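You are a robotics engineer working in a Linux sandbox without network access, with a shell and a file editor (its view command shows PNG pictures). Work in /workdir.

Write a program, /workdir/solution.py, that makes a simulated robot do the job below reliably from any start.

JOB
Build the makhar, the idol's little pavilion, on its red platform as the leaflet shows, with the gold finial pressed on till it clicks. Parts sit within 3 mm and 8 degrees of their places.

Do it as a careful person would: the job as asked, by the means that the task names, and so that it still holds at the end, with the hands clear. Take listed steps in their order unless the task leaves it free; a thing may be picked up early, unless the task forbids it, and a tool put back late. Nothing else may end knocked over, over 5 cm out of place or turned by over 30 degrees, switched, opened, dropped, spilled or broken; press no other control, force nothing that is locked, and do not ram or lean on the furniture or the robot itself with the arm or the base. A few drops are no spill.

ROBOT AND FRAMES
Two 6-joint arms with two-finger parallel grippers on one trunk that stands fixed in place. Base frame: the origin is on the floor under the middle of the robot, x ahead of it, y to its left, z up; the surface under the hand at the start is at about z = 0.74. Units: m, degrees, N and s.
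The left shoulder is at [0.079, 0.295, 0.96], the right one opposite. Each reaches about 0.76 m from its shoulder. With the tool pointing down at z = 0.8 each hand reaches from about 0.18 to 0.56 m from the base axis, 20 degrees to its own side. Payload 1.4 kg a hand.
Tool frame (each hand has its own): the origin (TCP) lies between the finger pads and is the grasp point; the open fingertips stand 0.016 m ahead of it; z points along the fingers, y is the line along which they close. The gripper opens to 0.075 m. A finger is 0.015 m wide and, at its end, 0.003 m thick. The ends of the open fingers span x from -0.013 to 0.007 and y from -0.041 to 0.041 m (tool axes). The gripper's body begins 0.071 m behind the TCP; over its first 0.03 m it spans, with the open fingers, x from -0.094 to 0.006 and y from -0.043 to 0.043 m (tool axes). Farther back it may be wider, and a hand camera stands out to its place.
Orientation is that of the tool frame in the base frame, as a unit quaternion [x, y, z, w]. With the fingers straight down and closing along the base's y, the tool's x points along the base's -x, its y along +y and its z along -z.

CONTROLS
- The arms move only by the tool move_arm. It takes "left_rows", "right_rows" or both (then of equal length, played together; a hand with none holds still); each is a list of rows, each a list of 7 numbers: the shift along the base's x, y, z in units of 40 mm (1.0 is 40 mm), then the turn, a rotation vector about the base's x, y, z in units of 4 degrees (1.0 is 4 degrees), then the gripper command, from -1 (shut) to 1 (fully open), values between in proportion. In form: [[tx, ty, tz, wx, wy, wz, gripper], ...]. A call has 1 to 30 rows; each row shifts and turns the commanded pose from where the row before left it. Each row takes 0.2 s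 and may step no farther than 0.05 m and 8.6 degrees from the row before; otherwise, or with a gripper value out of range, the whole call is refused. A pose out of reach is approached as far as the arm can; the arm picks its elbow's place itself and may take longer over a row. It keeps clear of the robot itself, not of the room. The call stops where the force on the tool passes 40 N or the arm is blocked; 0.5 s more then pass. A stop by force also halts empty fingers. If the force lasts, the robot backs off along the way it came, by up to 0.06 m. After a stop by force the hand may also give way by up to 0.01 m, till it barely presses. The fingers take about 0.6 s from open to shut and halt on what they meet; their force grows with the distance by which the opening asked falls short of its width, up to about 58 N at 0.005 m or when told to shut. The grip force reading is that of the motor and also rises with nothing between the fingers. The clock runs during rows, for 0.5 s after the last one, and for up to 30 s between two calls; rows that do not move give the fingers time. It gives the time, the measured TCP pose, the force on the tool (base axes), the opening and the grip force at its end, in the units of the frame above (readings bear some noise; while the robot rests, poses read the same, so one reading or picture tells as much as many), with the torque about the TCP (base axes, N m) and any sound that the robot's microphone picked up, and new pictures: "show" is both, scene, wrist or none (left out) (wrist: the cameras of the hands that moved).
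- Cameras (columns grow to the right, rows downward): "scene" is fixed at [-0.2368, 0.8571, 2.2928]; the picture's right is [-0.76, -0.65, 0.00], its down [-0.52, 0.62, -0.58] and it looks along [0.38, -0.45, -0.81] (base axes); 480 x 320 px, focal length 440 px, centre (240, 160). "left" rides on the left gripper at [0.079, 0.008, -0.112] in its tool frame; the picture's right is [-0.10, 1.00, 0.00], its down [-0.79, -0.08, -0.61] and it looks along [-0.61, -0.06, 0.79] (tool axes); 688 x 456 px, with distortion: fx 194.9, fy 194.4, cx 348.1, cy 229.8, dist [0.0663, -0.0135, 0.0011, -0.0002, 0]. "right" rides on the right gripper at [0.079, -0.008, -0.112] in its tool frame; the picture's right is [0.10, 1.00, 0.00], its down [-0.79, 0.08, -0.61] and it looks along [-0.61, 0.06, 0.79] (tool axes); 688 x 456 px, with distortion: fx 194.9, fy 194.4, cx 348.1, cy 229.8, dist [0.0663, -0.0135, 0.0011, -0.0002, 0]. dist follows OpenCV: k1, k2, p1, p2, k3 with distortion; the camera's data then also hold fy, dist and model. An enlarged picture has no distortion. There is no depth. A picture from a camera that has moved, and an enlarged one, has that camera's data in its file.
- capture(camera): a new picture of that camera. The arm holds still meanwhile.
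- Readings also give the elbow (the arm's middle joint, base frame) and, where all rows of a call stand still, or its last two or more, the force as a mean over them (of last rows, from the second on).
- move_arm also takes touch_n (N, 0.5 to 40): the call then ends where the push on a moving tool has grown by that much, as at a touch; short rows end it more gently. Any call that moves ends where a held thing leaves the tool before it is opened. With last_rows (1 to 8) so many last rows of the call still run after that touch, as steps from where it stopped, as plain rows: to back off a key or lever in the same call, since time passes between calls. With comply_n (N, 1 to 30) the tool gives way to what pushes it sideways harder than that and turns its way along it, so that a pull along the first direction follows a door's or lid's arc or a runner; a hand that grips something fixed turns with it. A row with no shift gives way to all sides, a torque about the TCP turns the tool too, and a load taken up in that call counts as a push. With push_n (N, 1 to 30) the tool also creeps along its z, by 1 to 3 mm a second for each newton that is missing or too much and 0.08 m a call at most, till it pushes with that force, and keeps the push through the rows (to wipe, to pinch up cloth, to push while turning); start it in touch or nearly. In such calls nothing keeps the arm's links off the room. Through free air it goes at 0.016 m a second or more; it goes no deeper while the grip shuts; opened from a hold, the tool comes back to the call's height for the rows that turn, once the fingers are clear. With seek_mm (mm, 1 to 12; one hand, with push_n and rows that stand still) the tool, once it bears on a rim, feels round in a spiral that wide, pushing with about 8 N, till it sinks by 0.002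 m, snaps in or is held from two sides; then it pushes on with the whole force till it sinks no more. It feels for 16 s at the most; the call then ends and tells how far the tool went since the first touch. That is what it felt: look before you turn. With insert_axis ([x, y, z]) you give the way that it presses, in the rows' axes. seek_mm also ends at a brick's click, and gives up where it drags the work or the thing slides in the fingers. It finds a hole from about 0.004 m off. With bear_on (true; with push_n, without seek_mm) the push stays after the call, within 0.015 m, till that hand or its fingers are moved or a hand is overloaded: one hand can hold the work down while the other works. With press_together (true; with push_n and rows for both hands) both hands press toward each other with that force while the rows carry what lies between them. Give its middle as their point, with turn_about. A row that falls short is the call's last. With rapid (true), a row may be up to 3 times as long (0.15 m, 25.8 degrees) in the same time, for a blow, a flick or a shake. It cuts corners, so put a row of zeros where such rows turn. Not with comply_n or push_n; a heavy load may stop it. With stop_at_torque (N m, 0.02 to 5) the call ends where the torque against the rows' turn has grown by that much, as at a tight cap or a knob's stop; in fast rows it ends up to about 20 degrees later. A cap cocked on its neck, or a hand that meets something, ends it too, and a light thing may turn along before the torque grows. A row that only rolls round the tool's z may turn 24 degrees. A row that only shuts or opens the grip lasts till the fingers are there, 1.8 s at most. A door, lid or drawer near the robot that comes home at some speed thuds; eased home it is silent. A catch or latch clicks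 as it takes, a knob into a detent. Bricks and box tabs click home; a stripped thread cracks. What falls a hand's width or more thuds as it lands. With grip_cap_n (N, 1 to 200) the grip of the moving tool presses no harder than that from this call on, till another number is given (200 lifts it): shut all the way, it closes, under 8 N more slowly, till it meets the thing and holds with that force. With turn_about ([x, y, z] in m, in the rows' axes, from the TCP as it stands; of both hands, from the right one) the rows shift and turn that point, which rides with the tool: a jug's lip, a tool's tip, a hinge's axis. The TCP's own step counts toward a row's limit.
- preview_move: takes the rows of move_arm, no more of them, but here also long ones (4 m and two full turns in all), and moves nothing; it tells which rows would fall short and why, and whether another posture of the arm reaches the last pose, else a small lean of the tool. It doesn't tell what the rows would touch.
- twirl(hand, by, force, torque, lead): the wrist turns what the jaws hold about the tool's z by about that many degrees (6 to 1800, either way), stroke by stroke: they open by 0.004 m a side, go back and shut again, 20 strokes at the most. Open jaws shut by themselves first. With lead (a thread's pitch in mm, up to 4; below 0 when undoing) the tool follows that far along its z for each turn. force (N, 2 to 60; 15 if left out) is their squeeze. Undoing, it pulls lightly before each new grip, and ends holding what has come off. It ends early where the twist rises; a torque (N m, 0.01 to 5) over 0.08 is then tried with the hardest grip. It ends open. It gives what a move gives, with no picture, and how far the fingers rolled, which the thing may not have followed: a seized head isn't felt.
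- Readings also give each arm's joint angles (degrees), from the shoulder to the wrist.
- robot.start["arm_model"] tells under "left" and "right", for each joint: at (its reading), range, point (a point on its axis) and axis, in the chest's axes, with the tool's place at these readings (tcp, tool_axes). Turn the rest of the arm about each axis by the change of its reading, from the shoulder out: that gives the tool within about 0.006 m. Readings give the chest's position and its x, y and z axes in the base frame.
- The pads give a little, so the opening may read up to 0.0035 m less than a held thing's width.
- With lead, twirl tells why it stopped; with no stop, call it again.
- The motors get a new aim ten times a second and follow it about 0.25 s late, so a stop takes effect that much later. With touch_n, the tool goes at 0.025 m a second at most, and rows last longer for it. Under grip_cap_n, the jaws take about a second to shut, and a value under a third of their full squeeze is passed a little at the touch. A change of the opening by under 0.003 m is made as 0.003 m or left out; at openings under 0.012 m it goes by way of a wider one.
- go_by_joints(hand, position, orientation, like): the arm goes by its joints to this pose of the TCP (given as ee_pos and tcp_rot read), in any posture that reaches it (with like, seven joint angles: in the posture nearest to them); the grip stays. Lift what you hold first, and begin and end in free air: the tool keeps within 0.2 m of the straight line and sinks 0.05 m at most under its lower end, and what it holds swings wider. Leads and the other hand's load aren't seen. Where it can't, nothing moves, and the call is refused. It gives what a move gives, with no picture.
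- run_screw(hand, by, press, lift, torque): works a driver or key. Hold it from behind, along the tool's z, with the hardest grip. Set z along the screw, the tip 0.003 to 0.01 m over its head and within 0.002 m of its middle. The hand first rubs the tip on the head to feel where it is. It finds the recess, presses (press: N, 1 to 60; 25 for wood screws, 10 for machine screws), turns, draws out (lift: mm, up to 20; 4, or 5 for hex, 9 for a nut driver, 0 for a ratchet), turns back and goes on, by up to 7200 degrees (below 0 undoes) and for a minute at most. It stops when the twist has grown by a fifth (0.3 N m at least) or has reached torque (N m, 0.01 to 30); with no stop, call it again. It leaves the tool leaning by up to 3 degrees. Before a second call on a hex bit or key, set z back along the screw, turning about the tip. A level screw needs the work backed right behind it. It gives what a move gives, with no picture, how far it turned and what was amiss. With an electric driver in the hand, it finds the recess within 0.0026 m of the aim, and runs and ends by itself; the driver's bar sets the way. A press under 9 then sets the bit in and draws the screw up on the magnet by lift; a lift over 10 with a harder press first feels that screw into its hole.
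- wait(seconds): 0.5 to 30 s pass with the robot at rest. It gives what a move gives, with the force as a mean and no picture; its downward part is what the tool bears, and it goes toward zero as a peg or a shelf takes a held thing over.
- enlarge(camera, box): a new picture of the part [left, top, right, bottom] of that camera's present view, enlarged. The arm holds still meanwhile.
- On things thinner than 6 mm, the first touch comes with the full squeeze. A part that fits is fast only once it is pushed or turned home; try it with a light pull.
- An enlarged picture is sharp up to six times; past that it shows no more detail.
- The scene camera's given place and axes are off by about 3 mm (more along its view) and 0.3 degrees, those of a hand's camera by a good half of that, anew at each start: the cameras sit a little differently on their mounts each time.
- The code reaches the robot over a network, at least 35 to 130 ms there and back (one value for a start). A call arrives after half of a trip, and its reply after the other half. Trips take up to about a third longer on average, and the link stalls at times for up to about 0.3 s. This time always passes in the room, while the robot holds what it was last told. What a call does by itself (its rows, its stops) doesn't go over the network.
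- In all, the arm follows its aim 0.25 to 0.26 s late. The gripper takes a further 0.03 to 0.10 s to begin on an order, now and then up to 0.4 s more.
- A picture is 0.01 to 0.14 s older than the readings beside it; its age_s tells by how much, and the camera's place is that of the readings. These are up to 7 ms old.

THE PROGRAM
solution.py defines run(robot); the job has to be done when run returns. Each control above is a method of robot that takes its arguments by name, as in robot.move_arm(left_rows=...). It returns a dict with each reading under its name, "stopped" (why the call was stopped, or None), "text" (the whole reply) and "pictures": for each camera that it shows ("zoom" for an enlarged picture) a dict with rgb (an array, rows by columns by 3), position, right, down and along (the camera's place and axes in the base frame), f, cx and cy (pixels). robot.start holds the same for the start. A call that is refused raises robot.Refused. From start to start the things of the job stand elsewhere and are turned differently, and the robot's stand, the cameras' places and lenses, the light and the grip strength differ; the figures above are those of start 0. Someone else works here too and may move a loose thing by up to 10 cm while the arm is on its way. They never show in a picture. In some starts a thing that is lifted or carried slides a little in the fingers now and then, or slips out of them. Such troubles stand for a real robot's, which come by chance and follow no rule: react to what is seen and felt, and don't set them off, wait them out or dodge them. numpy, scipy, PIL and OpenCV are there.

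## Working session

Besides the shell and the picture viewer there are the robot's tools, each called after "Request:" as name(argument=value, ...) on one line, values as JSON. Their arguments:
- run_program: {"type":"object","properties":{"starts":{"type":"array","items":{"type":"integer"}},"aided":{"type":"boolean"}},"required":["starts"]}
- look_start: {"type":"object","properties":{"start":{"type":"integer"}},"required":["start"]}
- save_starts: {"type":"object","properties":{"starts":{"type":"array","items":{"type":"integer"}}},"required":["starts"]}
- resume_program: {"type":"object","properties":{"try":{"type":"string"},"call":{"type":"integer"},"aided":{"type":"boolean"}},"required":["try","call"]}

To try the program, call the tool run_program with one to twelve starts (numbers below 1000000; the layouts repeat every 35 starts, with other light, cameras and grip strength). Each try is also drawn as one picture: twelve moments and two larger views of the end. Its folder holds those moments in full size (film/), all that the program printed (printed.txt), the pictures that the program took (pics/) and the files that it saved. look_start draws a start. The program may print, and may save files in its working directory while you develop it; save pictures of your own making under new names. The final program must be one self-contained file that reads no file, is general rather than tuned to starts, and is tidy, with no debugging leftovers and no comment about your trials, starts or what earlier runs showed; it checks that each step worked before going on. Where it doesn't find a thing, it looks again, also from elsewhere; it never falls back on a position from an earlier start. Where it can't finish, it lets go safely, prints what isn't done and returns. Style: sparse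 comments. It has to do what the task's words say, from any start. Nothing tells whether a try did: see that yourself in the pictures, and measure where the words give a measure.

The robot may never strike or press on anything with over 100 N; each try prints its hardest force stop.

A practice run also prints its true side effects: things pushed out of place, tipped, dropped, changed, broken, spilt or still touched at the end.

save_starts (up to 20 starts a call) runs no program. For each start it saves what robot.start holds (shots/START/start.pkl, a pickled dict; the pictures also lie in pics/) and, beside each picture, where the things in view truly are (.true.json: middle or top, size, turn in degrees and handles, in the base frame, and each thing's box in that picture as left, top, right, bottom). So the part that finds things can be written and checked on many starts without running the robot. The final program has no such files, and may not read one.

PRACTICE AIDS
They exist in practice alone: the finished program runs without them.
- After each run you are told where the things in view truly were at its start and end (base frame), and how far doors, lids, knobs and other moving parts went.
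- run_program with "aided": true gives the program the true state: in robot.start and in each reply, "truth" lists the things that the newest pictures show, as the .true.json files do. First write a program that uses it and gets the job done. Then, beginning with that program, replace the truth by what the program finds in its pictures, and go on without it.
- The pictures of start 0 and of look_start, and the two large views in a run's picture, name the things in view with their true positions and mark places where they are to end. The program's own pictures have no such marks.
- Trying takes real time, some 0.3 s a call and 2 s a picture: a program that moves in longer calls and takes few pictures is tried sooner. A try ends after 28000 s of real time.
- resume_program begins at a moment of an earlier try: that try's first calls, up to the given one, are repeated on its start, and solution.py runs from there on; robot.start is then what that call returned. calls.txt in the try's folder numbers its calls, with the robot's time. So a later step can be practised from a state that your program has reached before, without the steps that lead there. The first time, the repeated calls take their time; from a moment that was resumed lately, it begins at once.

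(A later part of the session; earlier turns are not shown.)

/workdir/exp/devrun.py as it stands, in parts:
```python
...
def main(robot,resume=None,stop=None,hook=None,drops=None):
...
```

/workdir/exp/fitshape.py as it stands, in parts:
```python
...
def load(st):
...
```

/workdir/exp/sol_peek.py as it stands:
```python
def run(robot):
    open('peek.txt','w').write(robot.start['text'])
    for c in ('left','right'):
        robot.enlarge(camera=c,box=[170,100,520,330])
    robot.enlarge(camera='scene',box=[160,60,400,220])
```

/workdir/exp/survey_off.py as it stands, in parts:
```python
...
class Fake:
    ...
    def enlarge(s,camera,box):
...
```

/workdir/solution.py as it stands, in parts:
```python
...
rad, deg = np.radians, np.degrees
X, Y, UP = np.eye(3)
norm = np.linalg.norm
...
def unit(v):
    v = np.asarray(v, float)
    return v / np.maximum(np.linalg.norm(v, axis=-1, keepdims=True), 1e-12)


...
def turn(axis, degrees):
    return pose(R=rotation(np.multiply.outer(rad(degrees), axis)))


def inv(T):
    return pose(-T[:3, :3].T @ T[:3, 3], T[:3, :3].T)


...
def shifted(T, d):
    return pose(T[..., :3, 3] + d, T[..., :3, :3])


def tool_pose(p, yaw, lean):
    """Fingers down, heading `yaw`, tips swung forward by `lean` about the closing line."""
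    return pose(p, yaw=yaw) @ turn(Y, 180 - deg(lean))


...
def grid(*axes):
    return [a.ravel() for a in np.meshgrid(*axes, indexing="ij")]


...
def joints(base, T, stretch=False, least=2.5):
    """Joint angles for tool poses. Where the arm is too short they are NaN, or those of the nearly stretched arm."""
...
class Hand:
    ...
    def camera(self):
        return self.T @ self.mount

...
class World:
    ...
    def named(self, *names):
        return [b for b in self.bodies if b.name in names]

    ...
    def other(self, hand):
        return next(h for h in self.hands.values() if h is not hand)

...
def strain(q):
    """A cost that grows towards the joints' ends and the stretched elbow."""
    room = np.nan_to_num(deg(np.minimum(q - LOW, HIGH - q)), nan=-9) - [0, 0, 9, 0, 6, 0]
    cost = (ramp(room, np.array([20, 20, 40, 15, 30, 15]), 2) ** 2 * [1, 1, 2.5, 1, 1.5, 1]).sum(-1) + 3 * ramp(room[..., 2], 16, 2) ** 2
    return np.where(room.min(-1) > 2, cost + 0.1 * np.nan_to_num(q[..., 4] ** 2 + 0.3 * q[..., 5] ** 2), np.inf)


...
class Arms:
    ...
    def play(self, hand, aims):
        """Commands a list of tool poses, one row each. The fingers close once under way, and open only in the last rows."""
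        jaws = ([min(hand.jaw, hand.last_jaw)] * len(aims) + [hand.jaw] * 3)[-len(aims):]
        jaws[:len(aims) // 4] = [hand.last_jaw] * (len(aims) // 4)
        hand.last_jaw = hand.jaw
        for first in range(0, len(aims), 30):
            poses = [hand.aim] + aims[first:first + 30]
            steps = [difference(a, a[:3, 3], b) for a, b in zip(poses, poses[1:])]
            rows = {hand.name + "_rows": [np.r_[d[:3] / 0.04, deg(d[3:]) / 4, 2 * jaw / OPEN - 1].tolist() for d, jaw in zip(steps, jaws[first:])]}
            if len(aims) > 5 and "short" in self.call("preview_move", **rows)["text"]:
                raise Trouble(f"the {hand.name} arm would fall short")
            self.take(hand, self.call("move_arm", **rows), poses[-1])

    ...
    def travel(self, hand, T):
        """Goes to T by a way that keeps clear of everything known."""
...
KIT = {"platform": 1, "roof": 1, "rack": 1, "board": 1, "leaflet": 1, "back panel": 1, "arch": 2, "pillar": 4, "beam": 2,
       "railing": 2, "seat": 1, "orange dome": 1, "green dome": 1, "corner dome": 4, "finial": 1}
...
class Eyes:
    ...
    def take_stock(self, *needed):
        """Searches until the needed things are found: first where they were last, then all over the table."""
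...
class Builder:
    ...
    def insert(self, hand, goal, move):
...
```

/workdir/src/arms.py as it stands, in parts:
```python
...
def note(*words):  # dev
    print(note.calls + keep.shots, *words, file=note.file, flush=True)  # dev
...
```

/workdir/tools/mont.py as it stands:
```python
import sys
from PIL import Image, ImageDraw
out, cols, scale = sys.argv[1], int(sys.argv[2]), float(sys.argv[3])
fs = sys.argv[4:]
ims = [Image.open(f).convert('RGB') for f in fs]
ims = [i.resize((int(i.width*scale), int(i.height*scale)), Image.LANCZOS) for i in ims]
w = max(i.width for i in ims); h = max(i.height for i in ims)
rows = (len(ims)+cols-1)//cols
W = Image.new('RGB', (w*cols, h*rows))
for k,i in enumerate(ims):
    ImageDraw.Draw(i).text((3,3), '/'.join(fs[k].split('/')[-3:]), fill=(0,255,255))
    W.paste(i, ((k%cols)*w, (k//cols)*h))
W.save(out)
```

View /tmp/a.png

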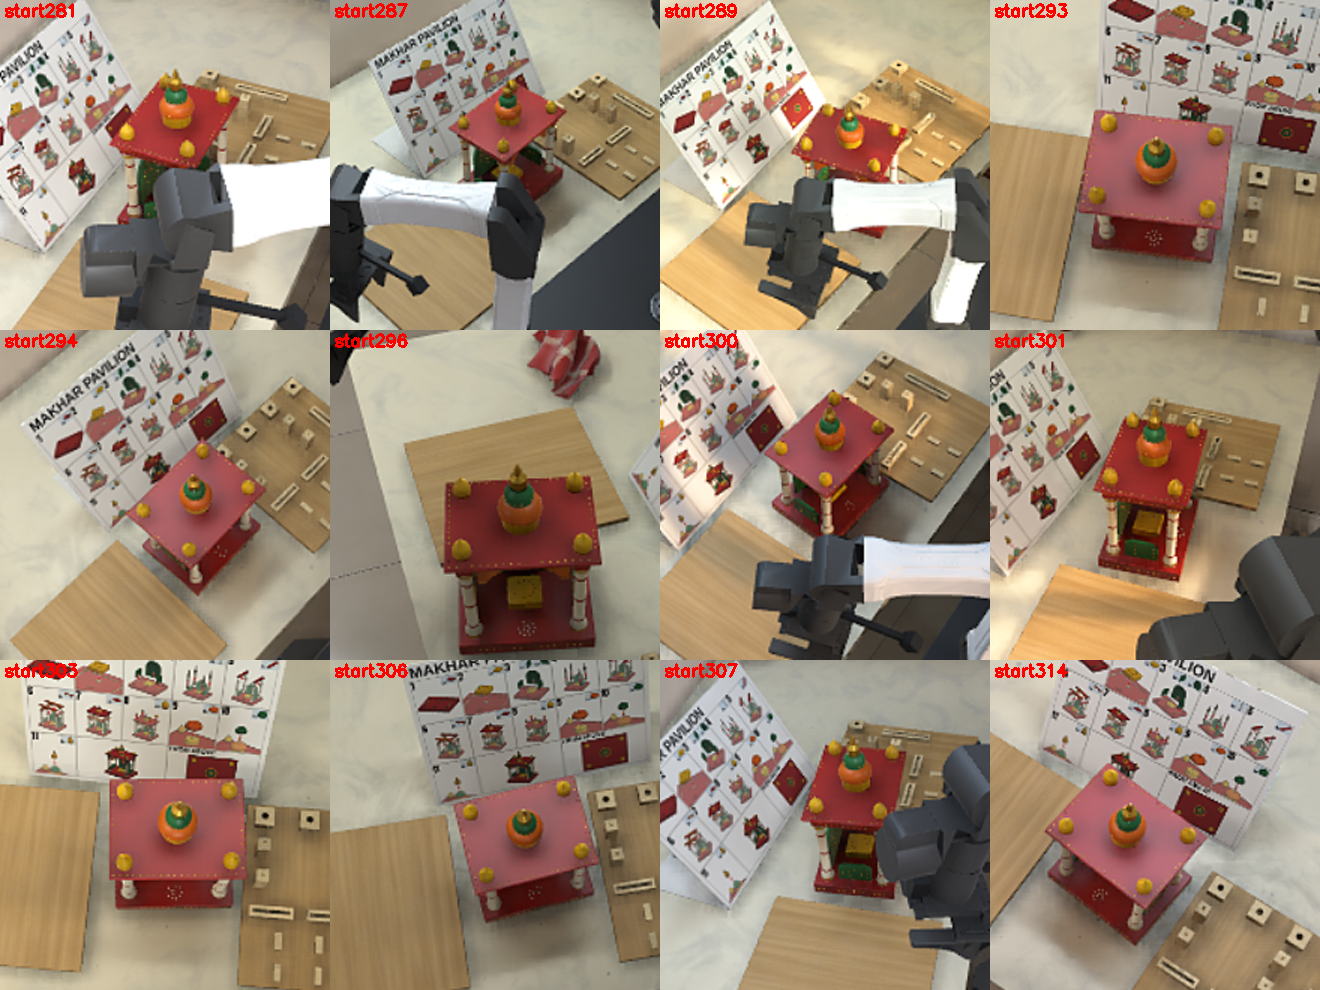

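```bash
cd /workdir && cp exp/sol_peek.py solution.py; f(){ sed -n "$2p" runs/046_start$1/calls.txt | sed 's/ s / /; s/move_arm/m/; s/preview_move/p/; s/enlarge/e/' | tr '\n' ';'; echo; }; f 300 96,131; f 300 708,725; f 307 104,125
```

```text
96 34.4 e;97 34.5 e;98 34.5 e;99 35.1 e;100 35.1 e;101 35.2 e;102 35.6 p;103 38.3 m;104 38.4 e;105 38.4 e;106 38.5 e;107 38.6 e;108 39.0 p;109 41.8 m;110 42.1 e;111 42.2 e;112 42.3 p;113 44.6 m;114 44.7 e;115 44.8 e;116 44.8 e;117 44.9 p;118 46.9 m;119 46.9 e;120 47.0 p;121 50.4 m;122 51.1 go_by_joints;123 51.2 e;124 51.3 e;125 51.3 e;126 51.7 e;127 51.8 e;128 51.9 p;129 55.1 m;130 55.9 go_by_joints;131 55.9 e;
708 673.8 e;709 674.2 p;710 676.1 m;711 676.2 e;712 676.5 e;713 676.6 e;714 677.7 e;715 678.0 e;716 679.3 p;717 680.9 m;718 681.0 e;719 681.0 e;720 682.2 e;721 682.5 e;722 683.2 p;723 685.8 m;724 686.5 go_by_joints;725 686.6 e;
104 51.8 p;105 54.9 m;106 55.0 e;107 56.4 m;108 56.5 e;109 57.7 m;110 59.3 m;111 60.5 m;112 61.8 m;113 61.9 e;114 62.0 p;115 64.4 m;116 64.6 e;117 64.9 p;118 66.8 m;119 66.9 e;120 67.0 e;121 67.1 e;122 67.5 e;123 68.0 p;124 70.5 m;125 71.3 go_by_joints;
```

Request:
resume_program(try="046_start300", call=118)

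```text
start 300: the program ran to its end; ended at 47 s after 3 calls; force stops 1, the hardest at 40 N; side effects: none; picture: runs/047_start300/film.png
truly, at the start (base frame, m): red platform middle [0.558, 0.109, 0.759], turned -95.0 degrees; yellow seat middle [0.403, 0.29, 0.761], turned -90.0 degrees; green back panel middle [0.512, -0.282, 0.812], turned -1.0 degrees; green railing middle [0.469, -0.072, 0.779], turned -91.0 degrees; green railing middle [0.468, -0.172, 0.779], turned -91.0 degrees; cream pillar middle [0.639, -0.294, 0.859], turned -91.0 degrees; cream pillar middle [0.64, -0.214, 0.859], turned -91.0 degrees; cream pillar middle [0.64, -0.134, 0.859], turned -91.0 degrees; cream pillar middle [0.641, -0.054, 0.859], turned -91.0 degrees; red beam middle [0.364, -0.121, 0.766], turned -91.0 degrees; orange arch middle [0.523, -0.128, 0.783], turned -91.0 degrees; red beam middle [0.418, -0.122, 0.766], turned -91.0 degrees; orange arch middle [0.727, -0.208, 0.766], turned -78.0 degrees; red roof middle [0.593, 0.365, 0.794], turned -90.0 degrees; yellow corner dome middle [0.38, 0.583, 0.756], turned -61.0 degrees; yellow corner dome middle [0.386, 0.514, 0.768], turned 129.0 degrees
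truly, at the end (base frame, m): red platform middle [0.558, 0.109, 0.759], turned -95.0 degrees; yellow seat middle [0.403, 0.29, 0.761], turned -90.0 degrees; green back panel middle [0.512, -0.282, 0.812], turned -1.0 degrees; green railing middle [0.469, -0.072, 0.779], turned -91.0 degrees; green railing middle [0.468, -0.172, 0.779], turned -91.0 degrees; cream pillar middle [0.639, -0.294, 0.859], turned -91.0 degrees; cream pillar middle [0.64, -0.214, 0.859], turned -91.0 degrees; cream pillar middle [0.64, -0.134, 0.859], turned -91.0 degrees; cream pillar middle [0.641, -0.054, 0.859], turned -91.0 degrees; red beam middle [0.364, -0.121, 0.766], turned -91.0 degrees; orange arch middle [0.523, -0.128, 0.783], turned -91.0 degrees; red beam middle [0.418, -0.122, 0.766], turned -91.0 degrees; orange arch middle [0.727, -0.208, 0.766], turned -78.0 degrees; red roof middle [0.593, 0.365, 0.794], turned -90.0 degrees; yellow corner dome middle [0.38, 0.583, 0.756], turned -61.0 degrees; yellow corner dome middle [0.386, 0.514, 0.768], turned 129.0 degrees
```

Request:
resume_program(try="046_start307", call=118)

```text
start 307: the program ran to its end; ended at 67 s after 3 calls; force stops 0; side effects: none; picture: runs/048_start307/film.png
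truly, at the start (base frame, m): red platform middle [0.497, 0.109, 0.759], turned -86.0 degrees; yellow seat middle [0.353, 0.29, 0.761], turned -90.0 degrees; green back panel middle [0.483, -0.285, 0.812], turned 0.0 degrees; green railing middle [0.438, -0.075, 0.779], turned -90.0 degrees; green railing middle [0.438, -0.175, 0.779], turned -90.0 degrees; cream pillar middle [0.61, -0.295, 0.859], turned -90.0 degrees; cream pillar middle [0.61, -0.215, 0.859], turned -90.0 degrees; cream pillar middle [0.61, -0.135, 0.859], turned -90.0 degrees; cream pillar middle [0.61, -0.055, 0.859], turned -90.0 degrees; red beam middle [0.334, -0.125, 0.766], turned -90.0 degrees; orange arch middle [0.493, -0.13, 0.783], turned -90.0 degrees; red beam middle [0.388, -0.125, 0.766], turned -90.0 degrees; orange arch middle [0.549, -0.13, 0.783], turned -90.0 degrees; red roof middle [0.543, 0.365, 0.794], turned -90.0 degrees; yellow corner dome middle [0.511, 0.608, 0.756], turned -179.0 degrees; yellow corner dome middle [0.418, 0.454, 0.768], turned 24.0 degrees
truly, at the end (base frame, m): red platform middle [0.497, 0.109, 0.759], turned -86.0 degrees; yellow seat middle [0.357, 0.286, 0.761], turned -59.0 degrees; green back panel middle [0.483, -0.285, 0.812], turned 0.0 degrees; green railing middle [0.438, -0.075, 0.779], turned -90.0 degrees; green railing middle [0.438, -0.175, 0.779], turned -90.0 degrees; cream pillar middle [0.61, -0.295, 0.859], turned -90.0 degrees; cream pillar middle [0.61, -0.215, 0.859], turned -90.0 degrees; cream pillar middle [0.61, -0.135, 0.859], turned -90.0 degrees; cream pillar middle [0.61, -0.055, 0.859], turned -90.0 degrees; red beam middle [0.334, -0.125, 0.766], turned -90.0 degrees; orange arch middle [0.493, -0.13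, 0.783], turned -90.0 degrees; red beam middle [0.388, -0.125, 0.766], turned -90.0 degrees; orange arch middle [0.549, -0.13, 0.783], turned -90.0 degrees; red roof middle [0.543, 0.365, 0.794], turned -90.0 degrees; yellow corner dome middle [0.511, 0.608, 0.756], turned -179.0 degrees; yellow corner dome middle [0.418, 0.454, 0.768], turned 24.0 degrees
```

Request:
resume_program(try="046_start300", call=710)

```text
start 300: the program ran to its end; ended at 676 s after 3 calls; force stops 1, the hardest at 40 N; side effects: none; picture: runs/049_start300/film.png
truly, at the start (base frame, m): red platform middle [0.558, 0.109, 0.759], turned -95.0 degrees; yellow seat middle [0.403, 0.29, 0.761], turned -90.0 degrees; green back panel middle [0.512, -0.282, 0.812], turned -1.0 degrees; green railing middle [0.469, -0.072, 0.779], turned -91.0 degrees; green railing middle [0.468, -0.172, 0.779], turned -91.0 degrees; cream pillar middle [0.639, -0.294, 0.859], turned -91.0 degrees; cream pillar middle [0.64, -0.214, 0.859], turned -91.0 degrees; cream pillar middle [0.64, -0.134, 0.859], turned -91.0 degrees; cream pillar middle [0.641, -0.054, 0.859], turned -91.0 degrees; red beam middle [0.364, -0.121, 0.766], turned -91.0 degrees; orange arch middle [0.523, -0.128, 0.783], turned -91.0 degrees; red beam middle [0.418, -0.122, 0.766], turned -91.0 degrees; orange arch middle [0.727, -0.208, 0.766], turned -78.0 degrees; red roof middle [0.593, 0.365, 0.794], turned -90.0 degrees; yellow corner dome middle [0.38, 0.583, 0.756], turned -61.0 degrees; yellow corner dome middle [0.386, 0.514, 0.768], turned 129.0 degrees
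truly, at the end (base frame, m): red platform middle [0.525, 0.091, 0.759], turned -95.0 degrees; yellow seat middle [0.53, 0.09, 0.777], turned -95.0 degrees; green back panel middle [0.58, 0.087, 0.816], turned 85.0 degrees; green railing middle [0.532, 0.169, 0.783], turned -5.0 degrees; green railing middle [0.519, 0.013, 0.783], turned -5.0 degrees; cream pillar middle [0.574, 0.009, 0.857], turned -64.0 degrees; cream pillar middle [0.464, 0.017, 0.857], turned -64.0 degrees; cream pillar middle [0.477, 0.173, 0.857], turned -67.0 degrees; cream pillar middle [0.587, 0.164, 0.857], turned -80.0 degrees; red beam middle [0.532, 0.169, 0.924], turned -5.0 degrees; orange arch middle [0.58, 0.087, 0.915], turned -95.0 degrees; red beam middle [0.519, 0.013, 0.924], turned -4.0 degrees; orange arch middle [0.727, -0.208, 0.766], turned -78.0 degrees; red roof middle [0.593, 0.365, 0.794], turned -90.0 degrees; yellow corner dome middle [0.38, 0.583, 0.756], turned -61.0 degrees; yellow corner dome middle [0.386, 0.514, 0.768], turned 129.0 degrees
```

Request:
resume_program(try="046_start289", call=740)

```text
start 289: the program ran to its end; ended at 700 s after 3 calls; force stops 0; side effects: makhar roof is still touched; picture: runs/050_start289/film.png
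truly, at the start (base frame, m): red platform middle [0.482, 0.07, 0.759], turned 15.0 degrees; yellow seat middle [0.355, 0.246, 0.76], turned 57.0 degrees; green back panel middle [0.533, -0.335, 0.812], turned 0.0 degrees; green railing middle [0.488, -0.125, 0.779], turned -90.0 degrees; green railing middle [0.488, -0.225, 0.779], turned -90.0 degrees; cream pillar middle [0.66, -0.345, 0.859], turned -90.0 degrees; cream pillar middle [0.66, -0.265, 0.859], turned -90.0 degrees; cream pillar middle [0.66, -0.185, 0.859], turned -90.0 degrees; cream pillar middle [0.66, -0.105, 0.859], turned -90.0 degrees; red beam middle [0.384, -0.175, 0.766], turned -90.0 degrees; orange arch middle [0.422, -0.288, 0.765], turned 4.0 degrees; red beam middle [0.438, -0.175, 0.766], turned -90.0 degrees; orange arch middle [0.599, -0.18, 0.783], turned -90.0 degrees; red roof middle [0.593, 0.315, 0.794], turned -90.0 degrees; yellow corner dome middle [0.576, 0.45, 0.768], turned 160.0 degrees; yellow corner dome middle [0.394, 0.472, 0.768], turned 67.0 degrees
truly, at the end (base frame, m): red platform middle [0.482, 0.069, 0.759], turned 15.0 degrees; yellow seat middle [0.481, 0.074, 0.777], turned 15.0 degrees; green back panel middle [0.468, 0.123, 0.816], turned 15.0 degrees; green railing middle [0.558, 0.089, 0.783], turned -75.0 degrees; green railing middle [0.407, 0.049, 0.783], turned 105.0 degrees; cream pillar middle [0.421, -0.004, 0.857], turned -73.0 degrees; cream pillar middle [0.572, 0.037, 0.857], turned -60.0 degrees; cream pillar middle [0.393, 0.102, 0.857], turned -60.0 degrees; cream pillar middle [0.543, 0.143, 0.857], turned -37.0 degrees; red beam middle [0.557, 0.09, 0.924], turned -75.0 degrees; orange arch middle [0.496, 0.016, 0.915], turned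 -165.0 degrees; red beam middle [0.407, 0.049, 0.924], turned -75.0 degrees; orange arch middle [0.468, 0.123, 0.915], turned -165.0 degrees; red roof middle [0.58, 0.286, 0.794], turned -89.0 degrees; yellow corner dome middle [0.576, 0.45, 0.768], turned 160.0 degrees; yellow corner dome middle [0.394, 0.472, 0.768], turned 67.0 degrees
```

Request:
resume_program(try="046_start287", call=958)

```text
start 287: the program ran to its end; ended at 991 s after 3 calls; force stops 0; side effects: none; picture: runs/051_start287/film.png
truly, at the start (base frame, m): red platform middle [0.472, -0.083, 0.759], turned -86.0 degrees; yellow seat middle [0.278, 0.089, 0.761], turned -107.0 degrees; green back panel middle [0.433, -0.485, 0.812], turned 0.0 degrees; green railing middle [0.388, -0.275, 0.779], turned -90.0 degrees; green railing middle [0.388, -0.375, 0.779], turned -90.0 degrees; cream pillar middle [0.56, -0.495, 0.859], turned -90.0 degrees; cream pillar middle [0.56, -0.415, 0.859], turned -90.0 degrees; cream pillar middle [0.56, -0.335, 0.859], turned -90.0 degrees; cream pillar middle [0.56, -0.255, 0.859], turned -90.0 degrees; red beam middle [0.284, -0.325, 0.766], turned -90.0 degrees; orange arch middle [0.443, -0.33, 0.783], turned -90.0 degrees; red beam middle [0.338, -0.325, 0.766], turned -90.0 degrees; orange arch middle [0.499, -0.33, 0.783], turned -90.0 degrees; red roof middle [0.493, 0.165, 0.794], turned -90.0 degrees; yellow corner dome middle [0.354, 0.401, 0.756], turned 110.0 degrees; yellow corner dome middle [0.309, 0.333, 0.768], turned 17.0 degrees
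truly, at the end (base frame, m): red platform middle [0.472, -0.083, 0.759], turned -85.0 degrees; yellow seat middle [0.477, -0.083, 0.777], turned -85.0 degrees; green back panel middle [0.527, -0.079, 0.816], turned 95.0 degrees; green railing middle [0.478, -0.161, 0.783], turned -175.0 degrees; green railing middle [0.466, -0.006, 0.783], turned 4.0 degrees; cream pillar middle [0.521, -0.001, 0.857], turned -55.0 degrees; cream pillar middle [0.533, -0.157, 0.857], turned -56.0 degrees; cream pillar middle [0.423, -0.166, 0.857], turned -116.0 degrees; cream pillar middle [0.411, -0.01, 0.857], turned -85.0 degrees; orange arch middle [0.527, -0.079, 0.915], turned -85.0 degrees; red beam middle [0.465, -0.006, 0.924], turned 5.0 degrees; orange arch middle [0.418, -0.087, 0.915], turned -85.0 degrees; red roof middle [0.472, -0.084, 0.984], turned -86.0 degrees; yellow corner dome middle [0.412, -0.01, 0.964], turned 124.0 degrees; yellow corner dome middle [0.533, -0.156, 0.964], turned -18.0 degrees; yellow corner dome middle [0.423, -0.166, 0.964], turned 148.0 degrees
```

Request:
resume_program(try="046_start303", call=939)

```text
start 303: the program ran to its end; ended at 944 s after 3 calls; force stops 0; side effects: none; picture: runs/052_start303/film.png
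truly, at the start (base frame, m): red platform middle [0.514, 0.002, 0.759], turned -85.0 degrees; yellow seat middle [0.291, 0.199, 0.757], turned 29.0 degrees; green back panel middle [0.483, -0.385, 0.812], turned 0.0 degrees; green railing middle [0.438, -0.175, 0.779], turned -90.0 degrees; green railing middle [0.438, -0.275, 0.779], turned -90.0 degrees; cream pillar middle [0.61, -0.395, 0.859], turned -90.0 degrees; cream pillar middle [0.61, -0.315, 0.859], turned -90.0 degrees; cream pillar middle [0.61, -0.235, 0.859], turned -90.0 degrees; cream pillar middle [0.61, -0.155, 0.859], turned -90.0 degrees; red beam middle [0.334, -0.225, 0.766], turned -90.0 degrees; orange arch middle [0.493, -0.23, 0.783], turned -90.0 degrees; red beam middle [0.388, -0.225, 0.766], turned -90.0 degrees; orange arch middle [0.549, -0.23, 0.783], turned -90.0 degrees; red roof middle [0.543, 0.265, 0.794], turned -90.0 degrees; yellow corner dome middle [0.287, 0.409, 0.756], turned 100.0 degrees; yellow corner dome middle [0.406, 0.361, 0.768], turned -154.0 degrees
truly, at the end (base frame, m): red platform middle [0.513, 0.002, 0.759], turned -85.0 degrees; yellow seat middle [0.518, 0.002, 0.777], turned -84.0 degrees; green back panel middle [0.568, 0.007, 0.816], turned 95.0 degrees; green railing middle [0.506, 0.079, 0.783], turned 5.0 degrees; green railing middle [0.521, -0.076, 0.783], turned 5.0 degrees; cream pillar middle [0.451, 0.075, 0.857], turned -25.0 degrees; cream pillar middle [0.575, -0.071, 0.857], turned -70.0 degrees; cream pillar middle [0.466, -0.081, 0.857], turned -25.0 degrees; cream pillar middle [0.561, 0.084, 0.857], turned -86.0 degrees; red beam middle [0.506, 0.08, 0.924], turned 5.0 degrees; orange arch middle [0.459, -0.003, 0.915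], turned -84.0 degrees; red beam middle [0.521, -0.076, 0.924], turned -175.0 degrees; orange arch middle [0.568, 0.006, 0.915], turned -85.0 degrees; red roof middle [0.513, 0.002, 0.984], turned -85.0 degrees; yellow corner dome middle [0.575, -0.071, 0.964], turned -33.0 degrees; yellow corner dome middle [0.451, 0.075, 0.964], turned -10.0 degrees
```

```bash
cd /workdir && cp keep/solution046.py solution.py && cmp solution.py runs/046_start314/solution.py && echo "final file = tested file"; for f in runs/04[7-9]_*/peek.txt runs/05*/peek.txt; do echo "== $f"; grep -E "ee_pos|width|joint angles|stop|heard|leant" $f | tr '\n' ';'; echo; done
```

```text
final file = tested file
== runs/047_start300/peek.txt
left_ee_pos: [0.3601, 0.5034, 1.002];left_width: 0.075;left_joint angles: [-35.0, 24.3, 0.0, 69.2, 79.9, 92.0, 15.1];right_ee_pos: [0.393, -0.4592, 1.0062];right_width: 0.075;right_joint angles: [-25.2, 23.5, 0.0, 69.2, 78.3, 95.3, 17.6];stops so far: 1, the hardest at 40 N;stopped in row 7 (right hand): the force on the tool passed its limit at 40 N (the readings are from after the stop); the commanded pose is now the measured one;
== runs/048_start307/peek.txt
left_ee_pos: [0.3501, 0.2896, 0.8904];left_width: 0.0;left_joint angles: [2.0, 11.4, 0.0, 112.1, 50.7, 90.4, 1.9];right_ee_pos: [0.4267, -0.0293, 0.9093];right_width: 0.075;right_joint angles: [37.0, 13.9, 0.0, 116.0, 3.0, 91.3, -1.0];stopped in row 5 (left hand): the held thing left the tool; the commanded pose is now the measured one;
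== runs/049_start300/peek.txt
left_ee_pos: [0.4161, 0.1176, 1.0015];left_width: 0.075;left_joint angles: [15.1, 0.6, 0.0, 110.6, 32.1, 74.3, 64.4];right_ee_pos: [0.4019, -0.4466, 0.8968];right_width: 0.075;right_joint angles: [-25.8, 39.6, 0.0, 71.6, 74.5, 81.3, -11.0];the right forearm leant on something, up to 36 N;stops so far: 4, the hardest at 40 N;stopped in row 8 (right hand): the arm was blocked (forearm on something outside); the commanded pose is now the measured one;
== runs/050_start289/peek.txt
left_ee_pos: [0.5814, 0.2857, 0.7939];left_width: 0.0069;left_joint angles: [2.5, 46.1, 0.0, 86.6, 15.1, 93.1, 1.0];right_ee_pos: [0.5053, -0.0482, 0.933];right_width: 0.0409;right_joint angles: [12.0, 43.5, 0.0, 118.1, -69.9, 12.2, -89.4];stopped in row 1 (left hand): the held thing left the tool; the commanded pose is now the measured one;
== runs/051_start287/peek.txt
left_ee_pos: [0.2611, 0.443, 1.0316];left_width: 0.075;left_joint angles: [-34.2, -5.7, 0.0, 97.3, 76.9, 87.7, -15.9];right_ee_pos: [0.3703, 0.1272, 0.9071];right_width: 0.0;right_joint angles: [51.1, 37.6, 0.0, 75.3, 33.3, 84.3, 14.0];stopped in row 5 (right hand): the held thing left the tool; the commanded pose is now the measured one;
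== runs/052_start303/peek.txt
left_ee_pos: [0.5057, 0.1975, 1.1478];left_width: 0.0751;left_joint angles: [2.5, 15.8, 0.0, 61.0, 59.4, 49.5, -49.1];right_ee_pos: [0.3457, 0.2506, 0.917];right_width: 0.0;right_joint angles: [64.5, 45.6, 0.0, 69.2, 12.5, 98.8, 5.3];stopped in row 4 (right hand): the held thing left the tool; the commanded pose is now the measured one;
```

```bash
cd /workdir; python tools/mont.py /tmp/c.png 2 1.0 runs/047_start300/film/11_* runs/049_start300/film/11_*
```

```text
(no output)
```

View /tmp/c.png

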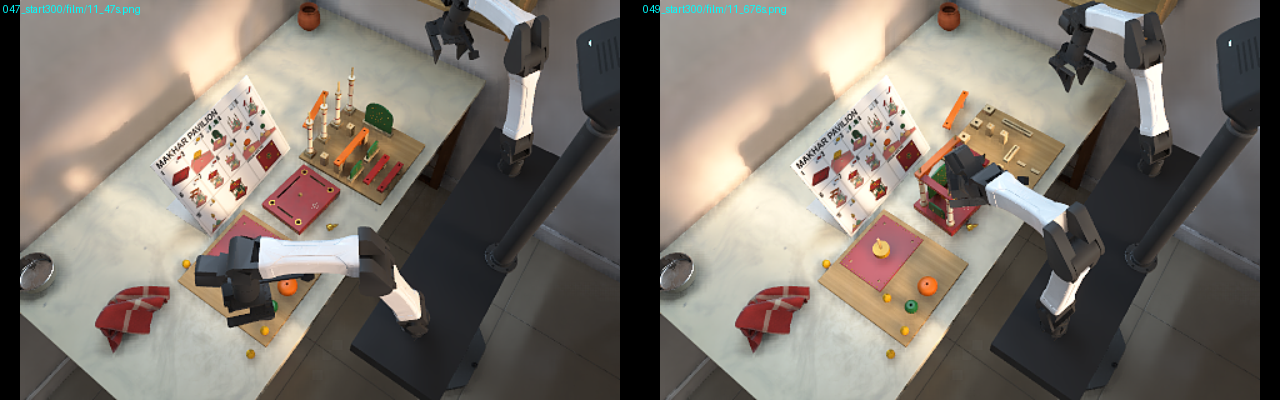

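```bash
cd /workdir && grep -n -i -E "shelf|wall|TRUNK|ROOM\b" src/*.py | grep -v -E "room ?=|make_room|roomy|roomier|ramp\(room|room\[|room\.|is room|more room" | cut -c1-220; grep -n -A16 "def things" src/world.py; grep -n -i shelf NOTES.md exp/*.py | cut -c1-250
```

```text
src/job.py:447:        if not self.goals[0].part: self.checkpoint("room")  # dev
src/plans.py:40:        found = {(norm(spots[:, :2] - [0.36, y], axis=1) - 2 * room + (room < 0.022)).argmin() for y in (0, 0.14, -0.14)}
src/shapes.py:290:TRUNK = Shape("trunk", BLACK).block(box(172, 445, (785, 880)), BLACK, seen=False).block(box(100, 110, (0, 1700), (-100, 0)), BLACK, seen=False)
src/shapes.py:292:    TRUNK.block(np.vstack([foot / MM + 66 * spokes(8) + z * UP for z in (-90, 40)]), BLACK, seen=False).done()
src/world.py:10:    """Takes a twist about `point`, in the axes R, to one about the room's origin."""
src/world.py:166:        return [(b.shape, b.T) for b in self.bodies if b not in without] + [(TRUNK, np.eye(4))]
165:    def things(self, *without):
166-        return [(b.shape, b.T) for b in self.bodies if b not in without] + [(TRUNK, np.eye(4))]
167-
168-    def other(self, hand):
169-        return next(h for h in self.hands.values() if h is not hand)
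170-
171-    def put(self, body, T, variances, parent=None):
172-        body.parent, body.local = parent, T if parent is None else inv(parent.T) @ T
173-        self.cov[body.slots] = self.cov[:, body.slots] = 0
174-        self.cov[body.slots, body.slots] = variances
175-
176-    def attach(self, body, parent):
177-        """Lets a body ride on another body, a hand or (None) the table from now on."""
178-        n, T = len(self.cov), body.T
179-        J = body.twist(n) - (0 if parent is None else parent.twist(n))
180-        body.parent, body.local = parent, T if parent is None else inv(parent.T) @ T
181-        change = np.eye(n)
```

```bash
cd /workdir; grep -n "robot.start\|def \|enlarge" src/eyes.py | cut -c1-190; grep -n -A14 "def shoot" src/eyes.py | cut -c1-190; sed -n 280,293p src/shapes.py | cut -c1-200; grep -n -A4 "^def box" src/shapes.py
```

```text
14:def on_table(points):
18:def white_balance(picture):
33:def postures(name):
41:    def __init__(self, arms):
45:            hand.lens = self.robot.start["pictures"][hand.name]
50:    def tour(self, hand):
54:    def frame(self, hand, points):
62:    def shoot(self, hand, need):
63:        """An enlarged picture that covers the box `need`; one that was taken since the last move may serve."""
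74:        reply = self.robot.enlarge(camera=hand.name, box=[int(v) for v in cut.ravel()])
80:    def check_mount(self, hand):
90:    def sees(self, hand, body):
101:    def viewpoint(self, hand, bodies, elevation, unlike, distance=0.2, keep_off=None):
123:    def visit(self, hand, T):
130:    def approach(self, body, elevation=55, distance=0.2):
139:    def look(self, hand, body):
157:    def relocate(self, part):
168:    def blobs(self, hand, paint, level, thin=False):
193:    def trials(self, hand, spot, shape):
197:        def along(height):
228:    def fallen_pillars(self, hand, level):
241:    def identify(self, hand, spot, shapes):
244:    def adopt(self, hand, fits):
269:    def missing(self):
272:    def confirm(self, hand, bodies):
280:    def search(self, hand, level=TABLE):
293:    def survey(self, needed):
306:    def inspect(self, body):
317:    def take_stock(self, *needed):
62:    def shoot(self, hand, need):
63-        """An enlarged picture that covers the box `need`; one that was taken since the last move may serve."""
64-        if self.moment is not self.arms.reply:
65-            self.recent, self.moment = [], self.arms.reply
66-        size = hand.finder.size
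67-        half = size / 2 * max(1 / 6, *(need[1] - need[0]) / size)
68-        for taker, (lo, hi), picture in self.recent:
69-            if taker is hand and (lo <= need[0]).all() and (hi >= need[1]).all() and hi[0] - lo[0] < 3 * half[0]:
70-                picture.T = hand.camera
71-                return picture
72-        middle = np.clip(need.mean(0), half, size - half)
73-        cut = np.array([np.floor(middle - half), np.ceil(middle + half)]).clip(0, size)
74-        reply = self.robot.enlarge(camera=hand.name, box=[int(v) for v in cut.ravel()])
75-        picture = Picture(reply["pictures"]["zoom"], hand.camera, hand.gains)
76-        picture.number = keep.shots, hand.gains; keep.shots += 1  # dev
        s.patch((line + [0, 37.5, 0]) * [1, way, 1], unit([79, -38 * way, -120]), BLACK, ANY, closed=False)
    return s.done()


JAWS = make_jaws()
FINGERS = {way: make_finger(way) for way in (-1, 1)}
PALM = (Shape("palm", BLACK).block(box(52, 44, (-101, -63), (-44, 0)), BLACK, seen=False)
        .block(np.vstack([31 * spokes(8) + [-44, 0, z] for z in (-101, -270)]), BLACK, seen=False).done())
STALK = (Shape("stalk", BLACK).block(box(45, 8, (-130, -114), (30, 0)), BLACK, seen=False)
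         .block(box(19, 22, (-141, -103), (87, 0)), BLACK, seen=False).done())
TRUNK = Shape("trunk", BLACK).block(box(172, 445, (785, 880)), BLACK, seen=False).block(box(100, 110, (0, 1700), (-100, 0)), BLACK, seen=False)
for foot in BASE.values():
    TRUNK.block(np.vstack([foot / MM + 66 * spokes(8) + z * UP for z in (-90, 40)]), BLACK, seen=False).done()
11:def box(x, y, z, at=(0, 0)):
12-    """Corners of a box with half sizes x and y that spans the heights z."""
13-    return np.array([[at[0] + a * x, at[1] + b * y, c] for a in (-1, 1) for b in (-1, 1) for c in z], float)
14-
15-
```

```bash
cd /workdir && cat > exp/sol_room.py <<'E'
import sys,pickle
sys.path.insert(0,'/workdir/exp')
import devrun
def hook(B,job):
    from job import np,rad,tool_pose,turn,UP,Trouble,joints,strain,KIT,grid,norm
    B.eyes.take_stock(*KIT); W=B.world; out=[]
    for name,views in (('left',[((.3,0,1.1),(0,-1,0)),((.5,-.05,1.0),(-.3,-1,.3)),((.25,-.05,1.35),(.1,-1,0)),((.45,0,1.3),(-.2,-1,0)),((.3,.1,1.25),(1,0,0))]),('right',[((.3,0,1.15),(0,1,0))])):
        hand=W.hands[name]; other=W.other(hand); s=np.sign(other.base[1])
        B.arms.travel(other,tool_pose([.27,s*.3,.95],0,0))
        for p,d in views:
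            yaw,lean,roll=grid(range(-130,131,10),range(30,150,10),range(-90,91,15))
            T=tool_pose((0,0,0),rad(yaw),rad(lean))@turn(UP,roll); M=job.inv(hand.T)@hand.camera
            T=job.shifted(T,p-(T@M)[:,:3,3])
            k=(strain(joints(hand.root,T))+10*norm((T@M)[:,:3,2]-job.unit(d),axis=1)).argmin()
            try: B.arms.travel(hand,T[k])
            except Trouble as t: job.note('SKIP',t); continue
            z=B.arms.robot.enlarge(camera=name,box=[60,40,628,416])['pictures']['zoom']
            out.append(dict(rgb=z['rgb'],f=z['f'],c=(z['cx'],z['cy']),T=hand.camera.copy()))
    pickle.dump((out,{b.name:b.T for b in W.named('board','rack','leaflet')}),open('room.pkl','wb'))
def run(robot):
    robot.start['pictures']={c:robot.capture(camera=c)['pictures'][c] for c in ('left','right','scene')}
    devrun.main(robot,hook=hook)
E
cp exp/sol_room.py solution.py
```

```text
(no output)
```

Request:
resume_program(try="046_start289", call=1)

```text
start 289: the program ran to its end; ended at 88 s after 140 calls; force stops 0; side effects: none; picture: runs/053_start289/film.png
truly, at the start (base frame, m): red platform middle [0.482, 0.07, 0.759], turned 15.0 degrees; yellow seat middle [0.355, 0.246, 0.76], turned 57.0 degrees; green back panel middle [0.533, -0.335, 0.812], turned 0.0 degrees; green railing middle [0.488, -0.125, 0.779], turned -90.0 degrees; green railing middle [0.488, -0.225, 0.779], turned -90.0 degrees; cream pillar middle [0.66, -0.345, 0.859], turned -90.0 degrees; cream pillar middle [0.66, -0.265, 0.859], turned -90.0 degrees; cream pillar middle [0.66, -0.185, 0.859], turned -90.0 degrees; cream pillar middle [0.66, -0.105, 0.859], turned -90.0 degrees; red beam middle [0.384, -0.175, 0.766], turned -90.0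 degrees; orange arch middle [0.422, -0.288, 0.765], turned 4.0 degrees; red beam middle [0.438, -0.175, 0.766], turned -90.0 degrees; orange arch middle [0.599, -0.18, 0.783], turned -90.0 degrees; red roof middle [0.593, 0.315, 0.794], turned -90.0 degrees; yellow corner dome middle [0.576, 0.45, 0.768], turned 160.0 degrees; yellow corner dome middle [0.394, 0.472, 0.768], turned 67.0 degrees
truly, at the end (base frame, m): red platform middle [0.482, 0.07, 0.759], turned 15.0 degrees; yellow seat middle [0.355, 0.246, 0.76], turned 57.0 degrees; green back panel middle [0.533, -0.335, 0.812], turned 0.0 degrees; green railing middle [0.488, -0.125, 0.779], turned -90.0 degrees; green railing middle [0.488, -0.225, 0.779], turned -90.0 degrees; cream pillar middle [0.66, -0.345, 0.859], turned -90.0 degrees; cream pillar middle [0.66, -0.265, 0.859], turned -90.0 degrees; cream pillar middle [0.66, -0.185, 0.859], turned -90.0 degrees; cream pillar middle [0.66, -0.105, 0.859], turned -90.0 degrees; red beam middle [0.384, -0.175, 0.766], turned -90.0 degrees; orange arch middle [0.422, -0.288, 0.765], turned 4.0 degrees; red beam middle [0.438, -0.175, 0.766], turned -90.0 degrees; orange arch middle [0.599, -0.18, 0.783], turned -90.0 degrees; red roof middle [0.586, 0.286, 0.794], turned -89.0 degrees; yellow corner dome middle [0.576, 0.45, 0.768], turned 160.0 degrees; yellow corner dome middle [0.394, 0.472, 0.768], turned 67.0 degrees
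```

```bash
cd /workdir && cp keep/solution046.py solution.py; grep -E "SKIP|TEXT|CRASH|END" runs/053_start289/out.txt | cut -c1-200; python - <<'E'
import pickle,cv2,numpy as np
np.set_printoptions(precision=3,suppress=True)
out,b=pickle.load(open('runs/053_start289/room.pkl','rb'))
for k,T in b.items(): print(k,T[:3,3],np.degrees(np.arctan2(T[1,0],T[0,0])).round(1))
ims=[]
for k,v in enumerate(out):
    T=v['T']; a=T[:3,2]; d=np.array([0,-1,0]) if a[1]<-.6 else np.array([0,1,0]) if a[1]>.6 else np.array([1,0,0])
    R=np.stack([np.cross([0,0,-1],d),[0,0,-1],d],1); K=np.array([[260,0,330],[0,260,220],[0,0,1.]])
    K0=np.array([[v['f'],0,v['c'][0]],[0,v['f'],v['c'][1]],[0,0,1]])
    im=cv2.warpPerspective(v['rgb'][...,::-1],K@R.T@T[:3,:3]@np.linalg.inv(K0),(660,440),flags=cv2.INTER_CUBIC); ims.append(im); print(k,T[:3,3],d)
ims+=[0*ims[0]]*(len(ims)%2)
cv2.imwrite('/tmp/a.png',cv2.vconcat([cv2.hconcat(ims[k:k+2]) for k in range(0,len(ims),2)]))
E
```

```text
131 END placed 0 real 109 cpu 11 sim 87 mem 155
board [0.535 0.339 0.74 ] -0.7
rack [ 0.529 -0.232  0.74 ] -0.7
leaflet [0.731 0.06  0.746] -86.0
0 [0.302 0.004 1.098] [ 0 -1  0]
1 [ 0.501 -0.05   1.002] [ 0 -1  0]
2 [ 0.254 -0.046  1.352] [ 0 -1  0]
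3 [ 0.456 -0.003  1.293] [ 0 -1  0]
4 [0.3   0.099 1.248] [1 0 0]
5 [ 0.301 -0.     1.151] [0 1 0]
```

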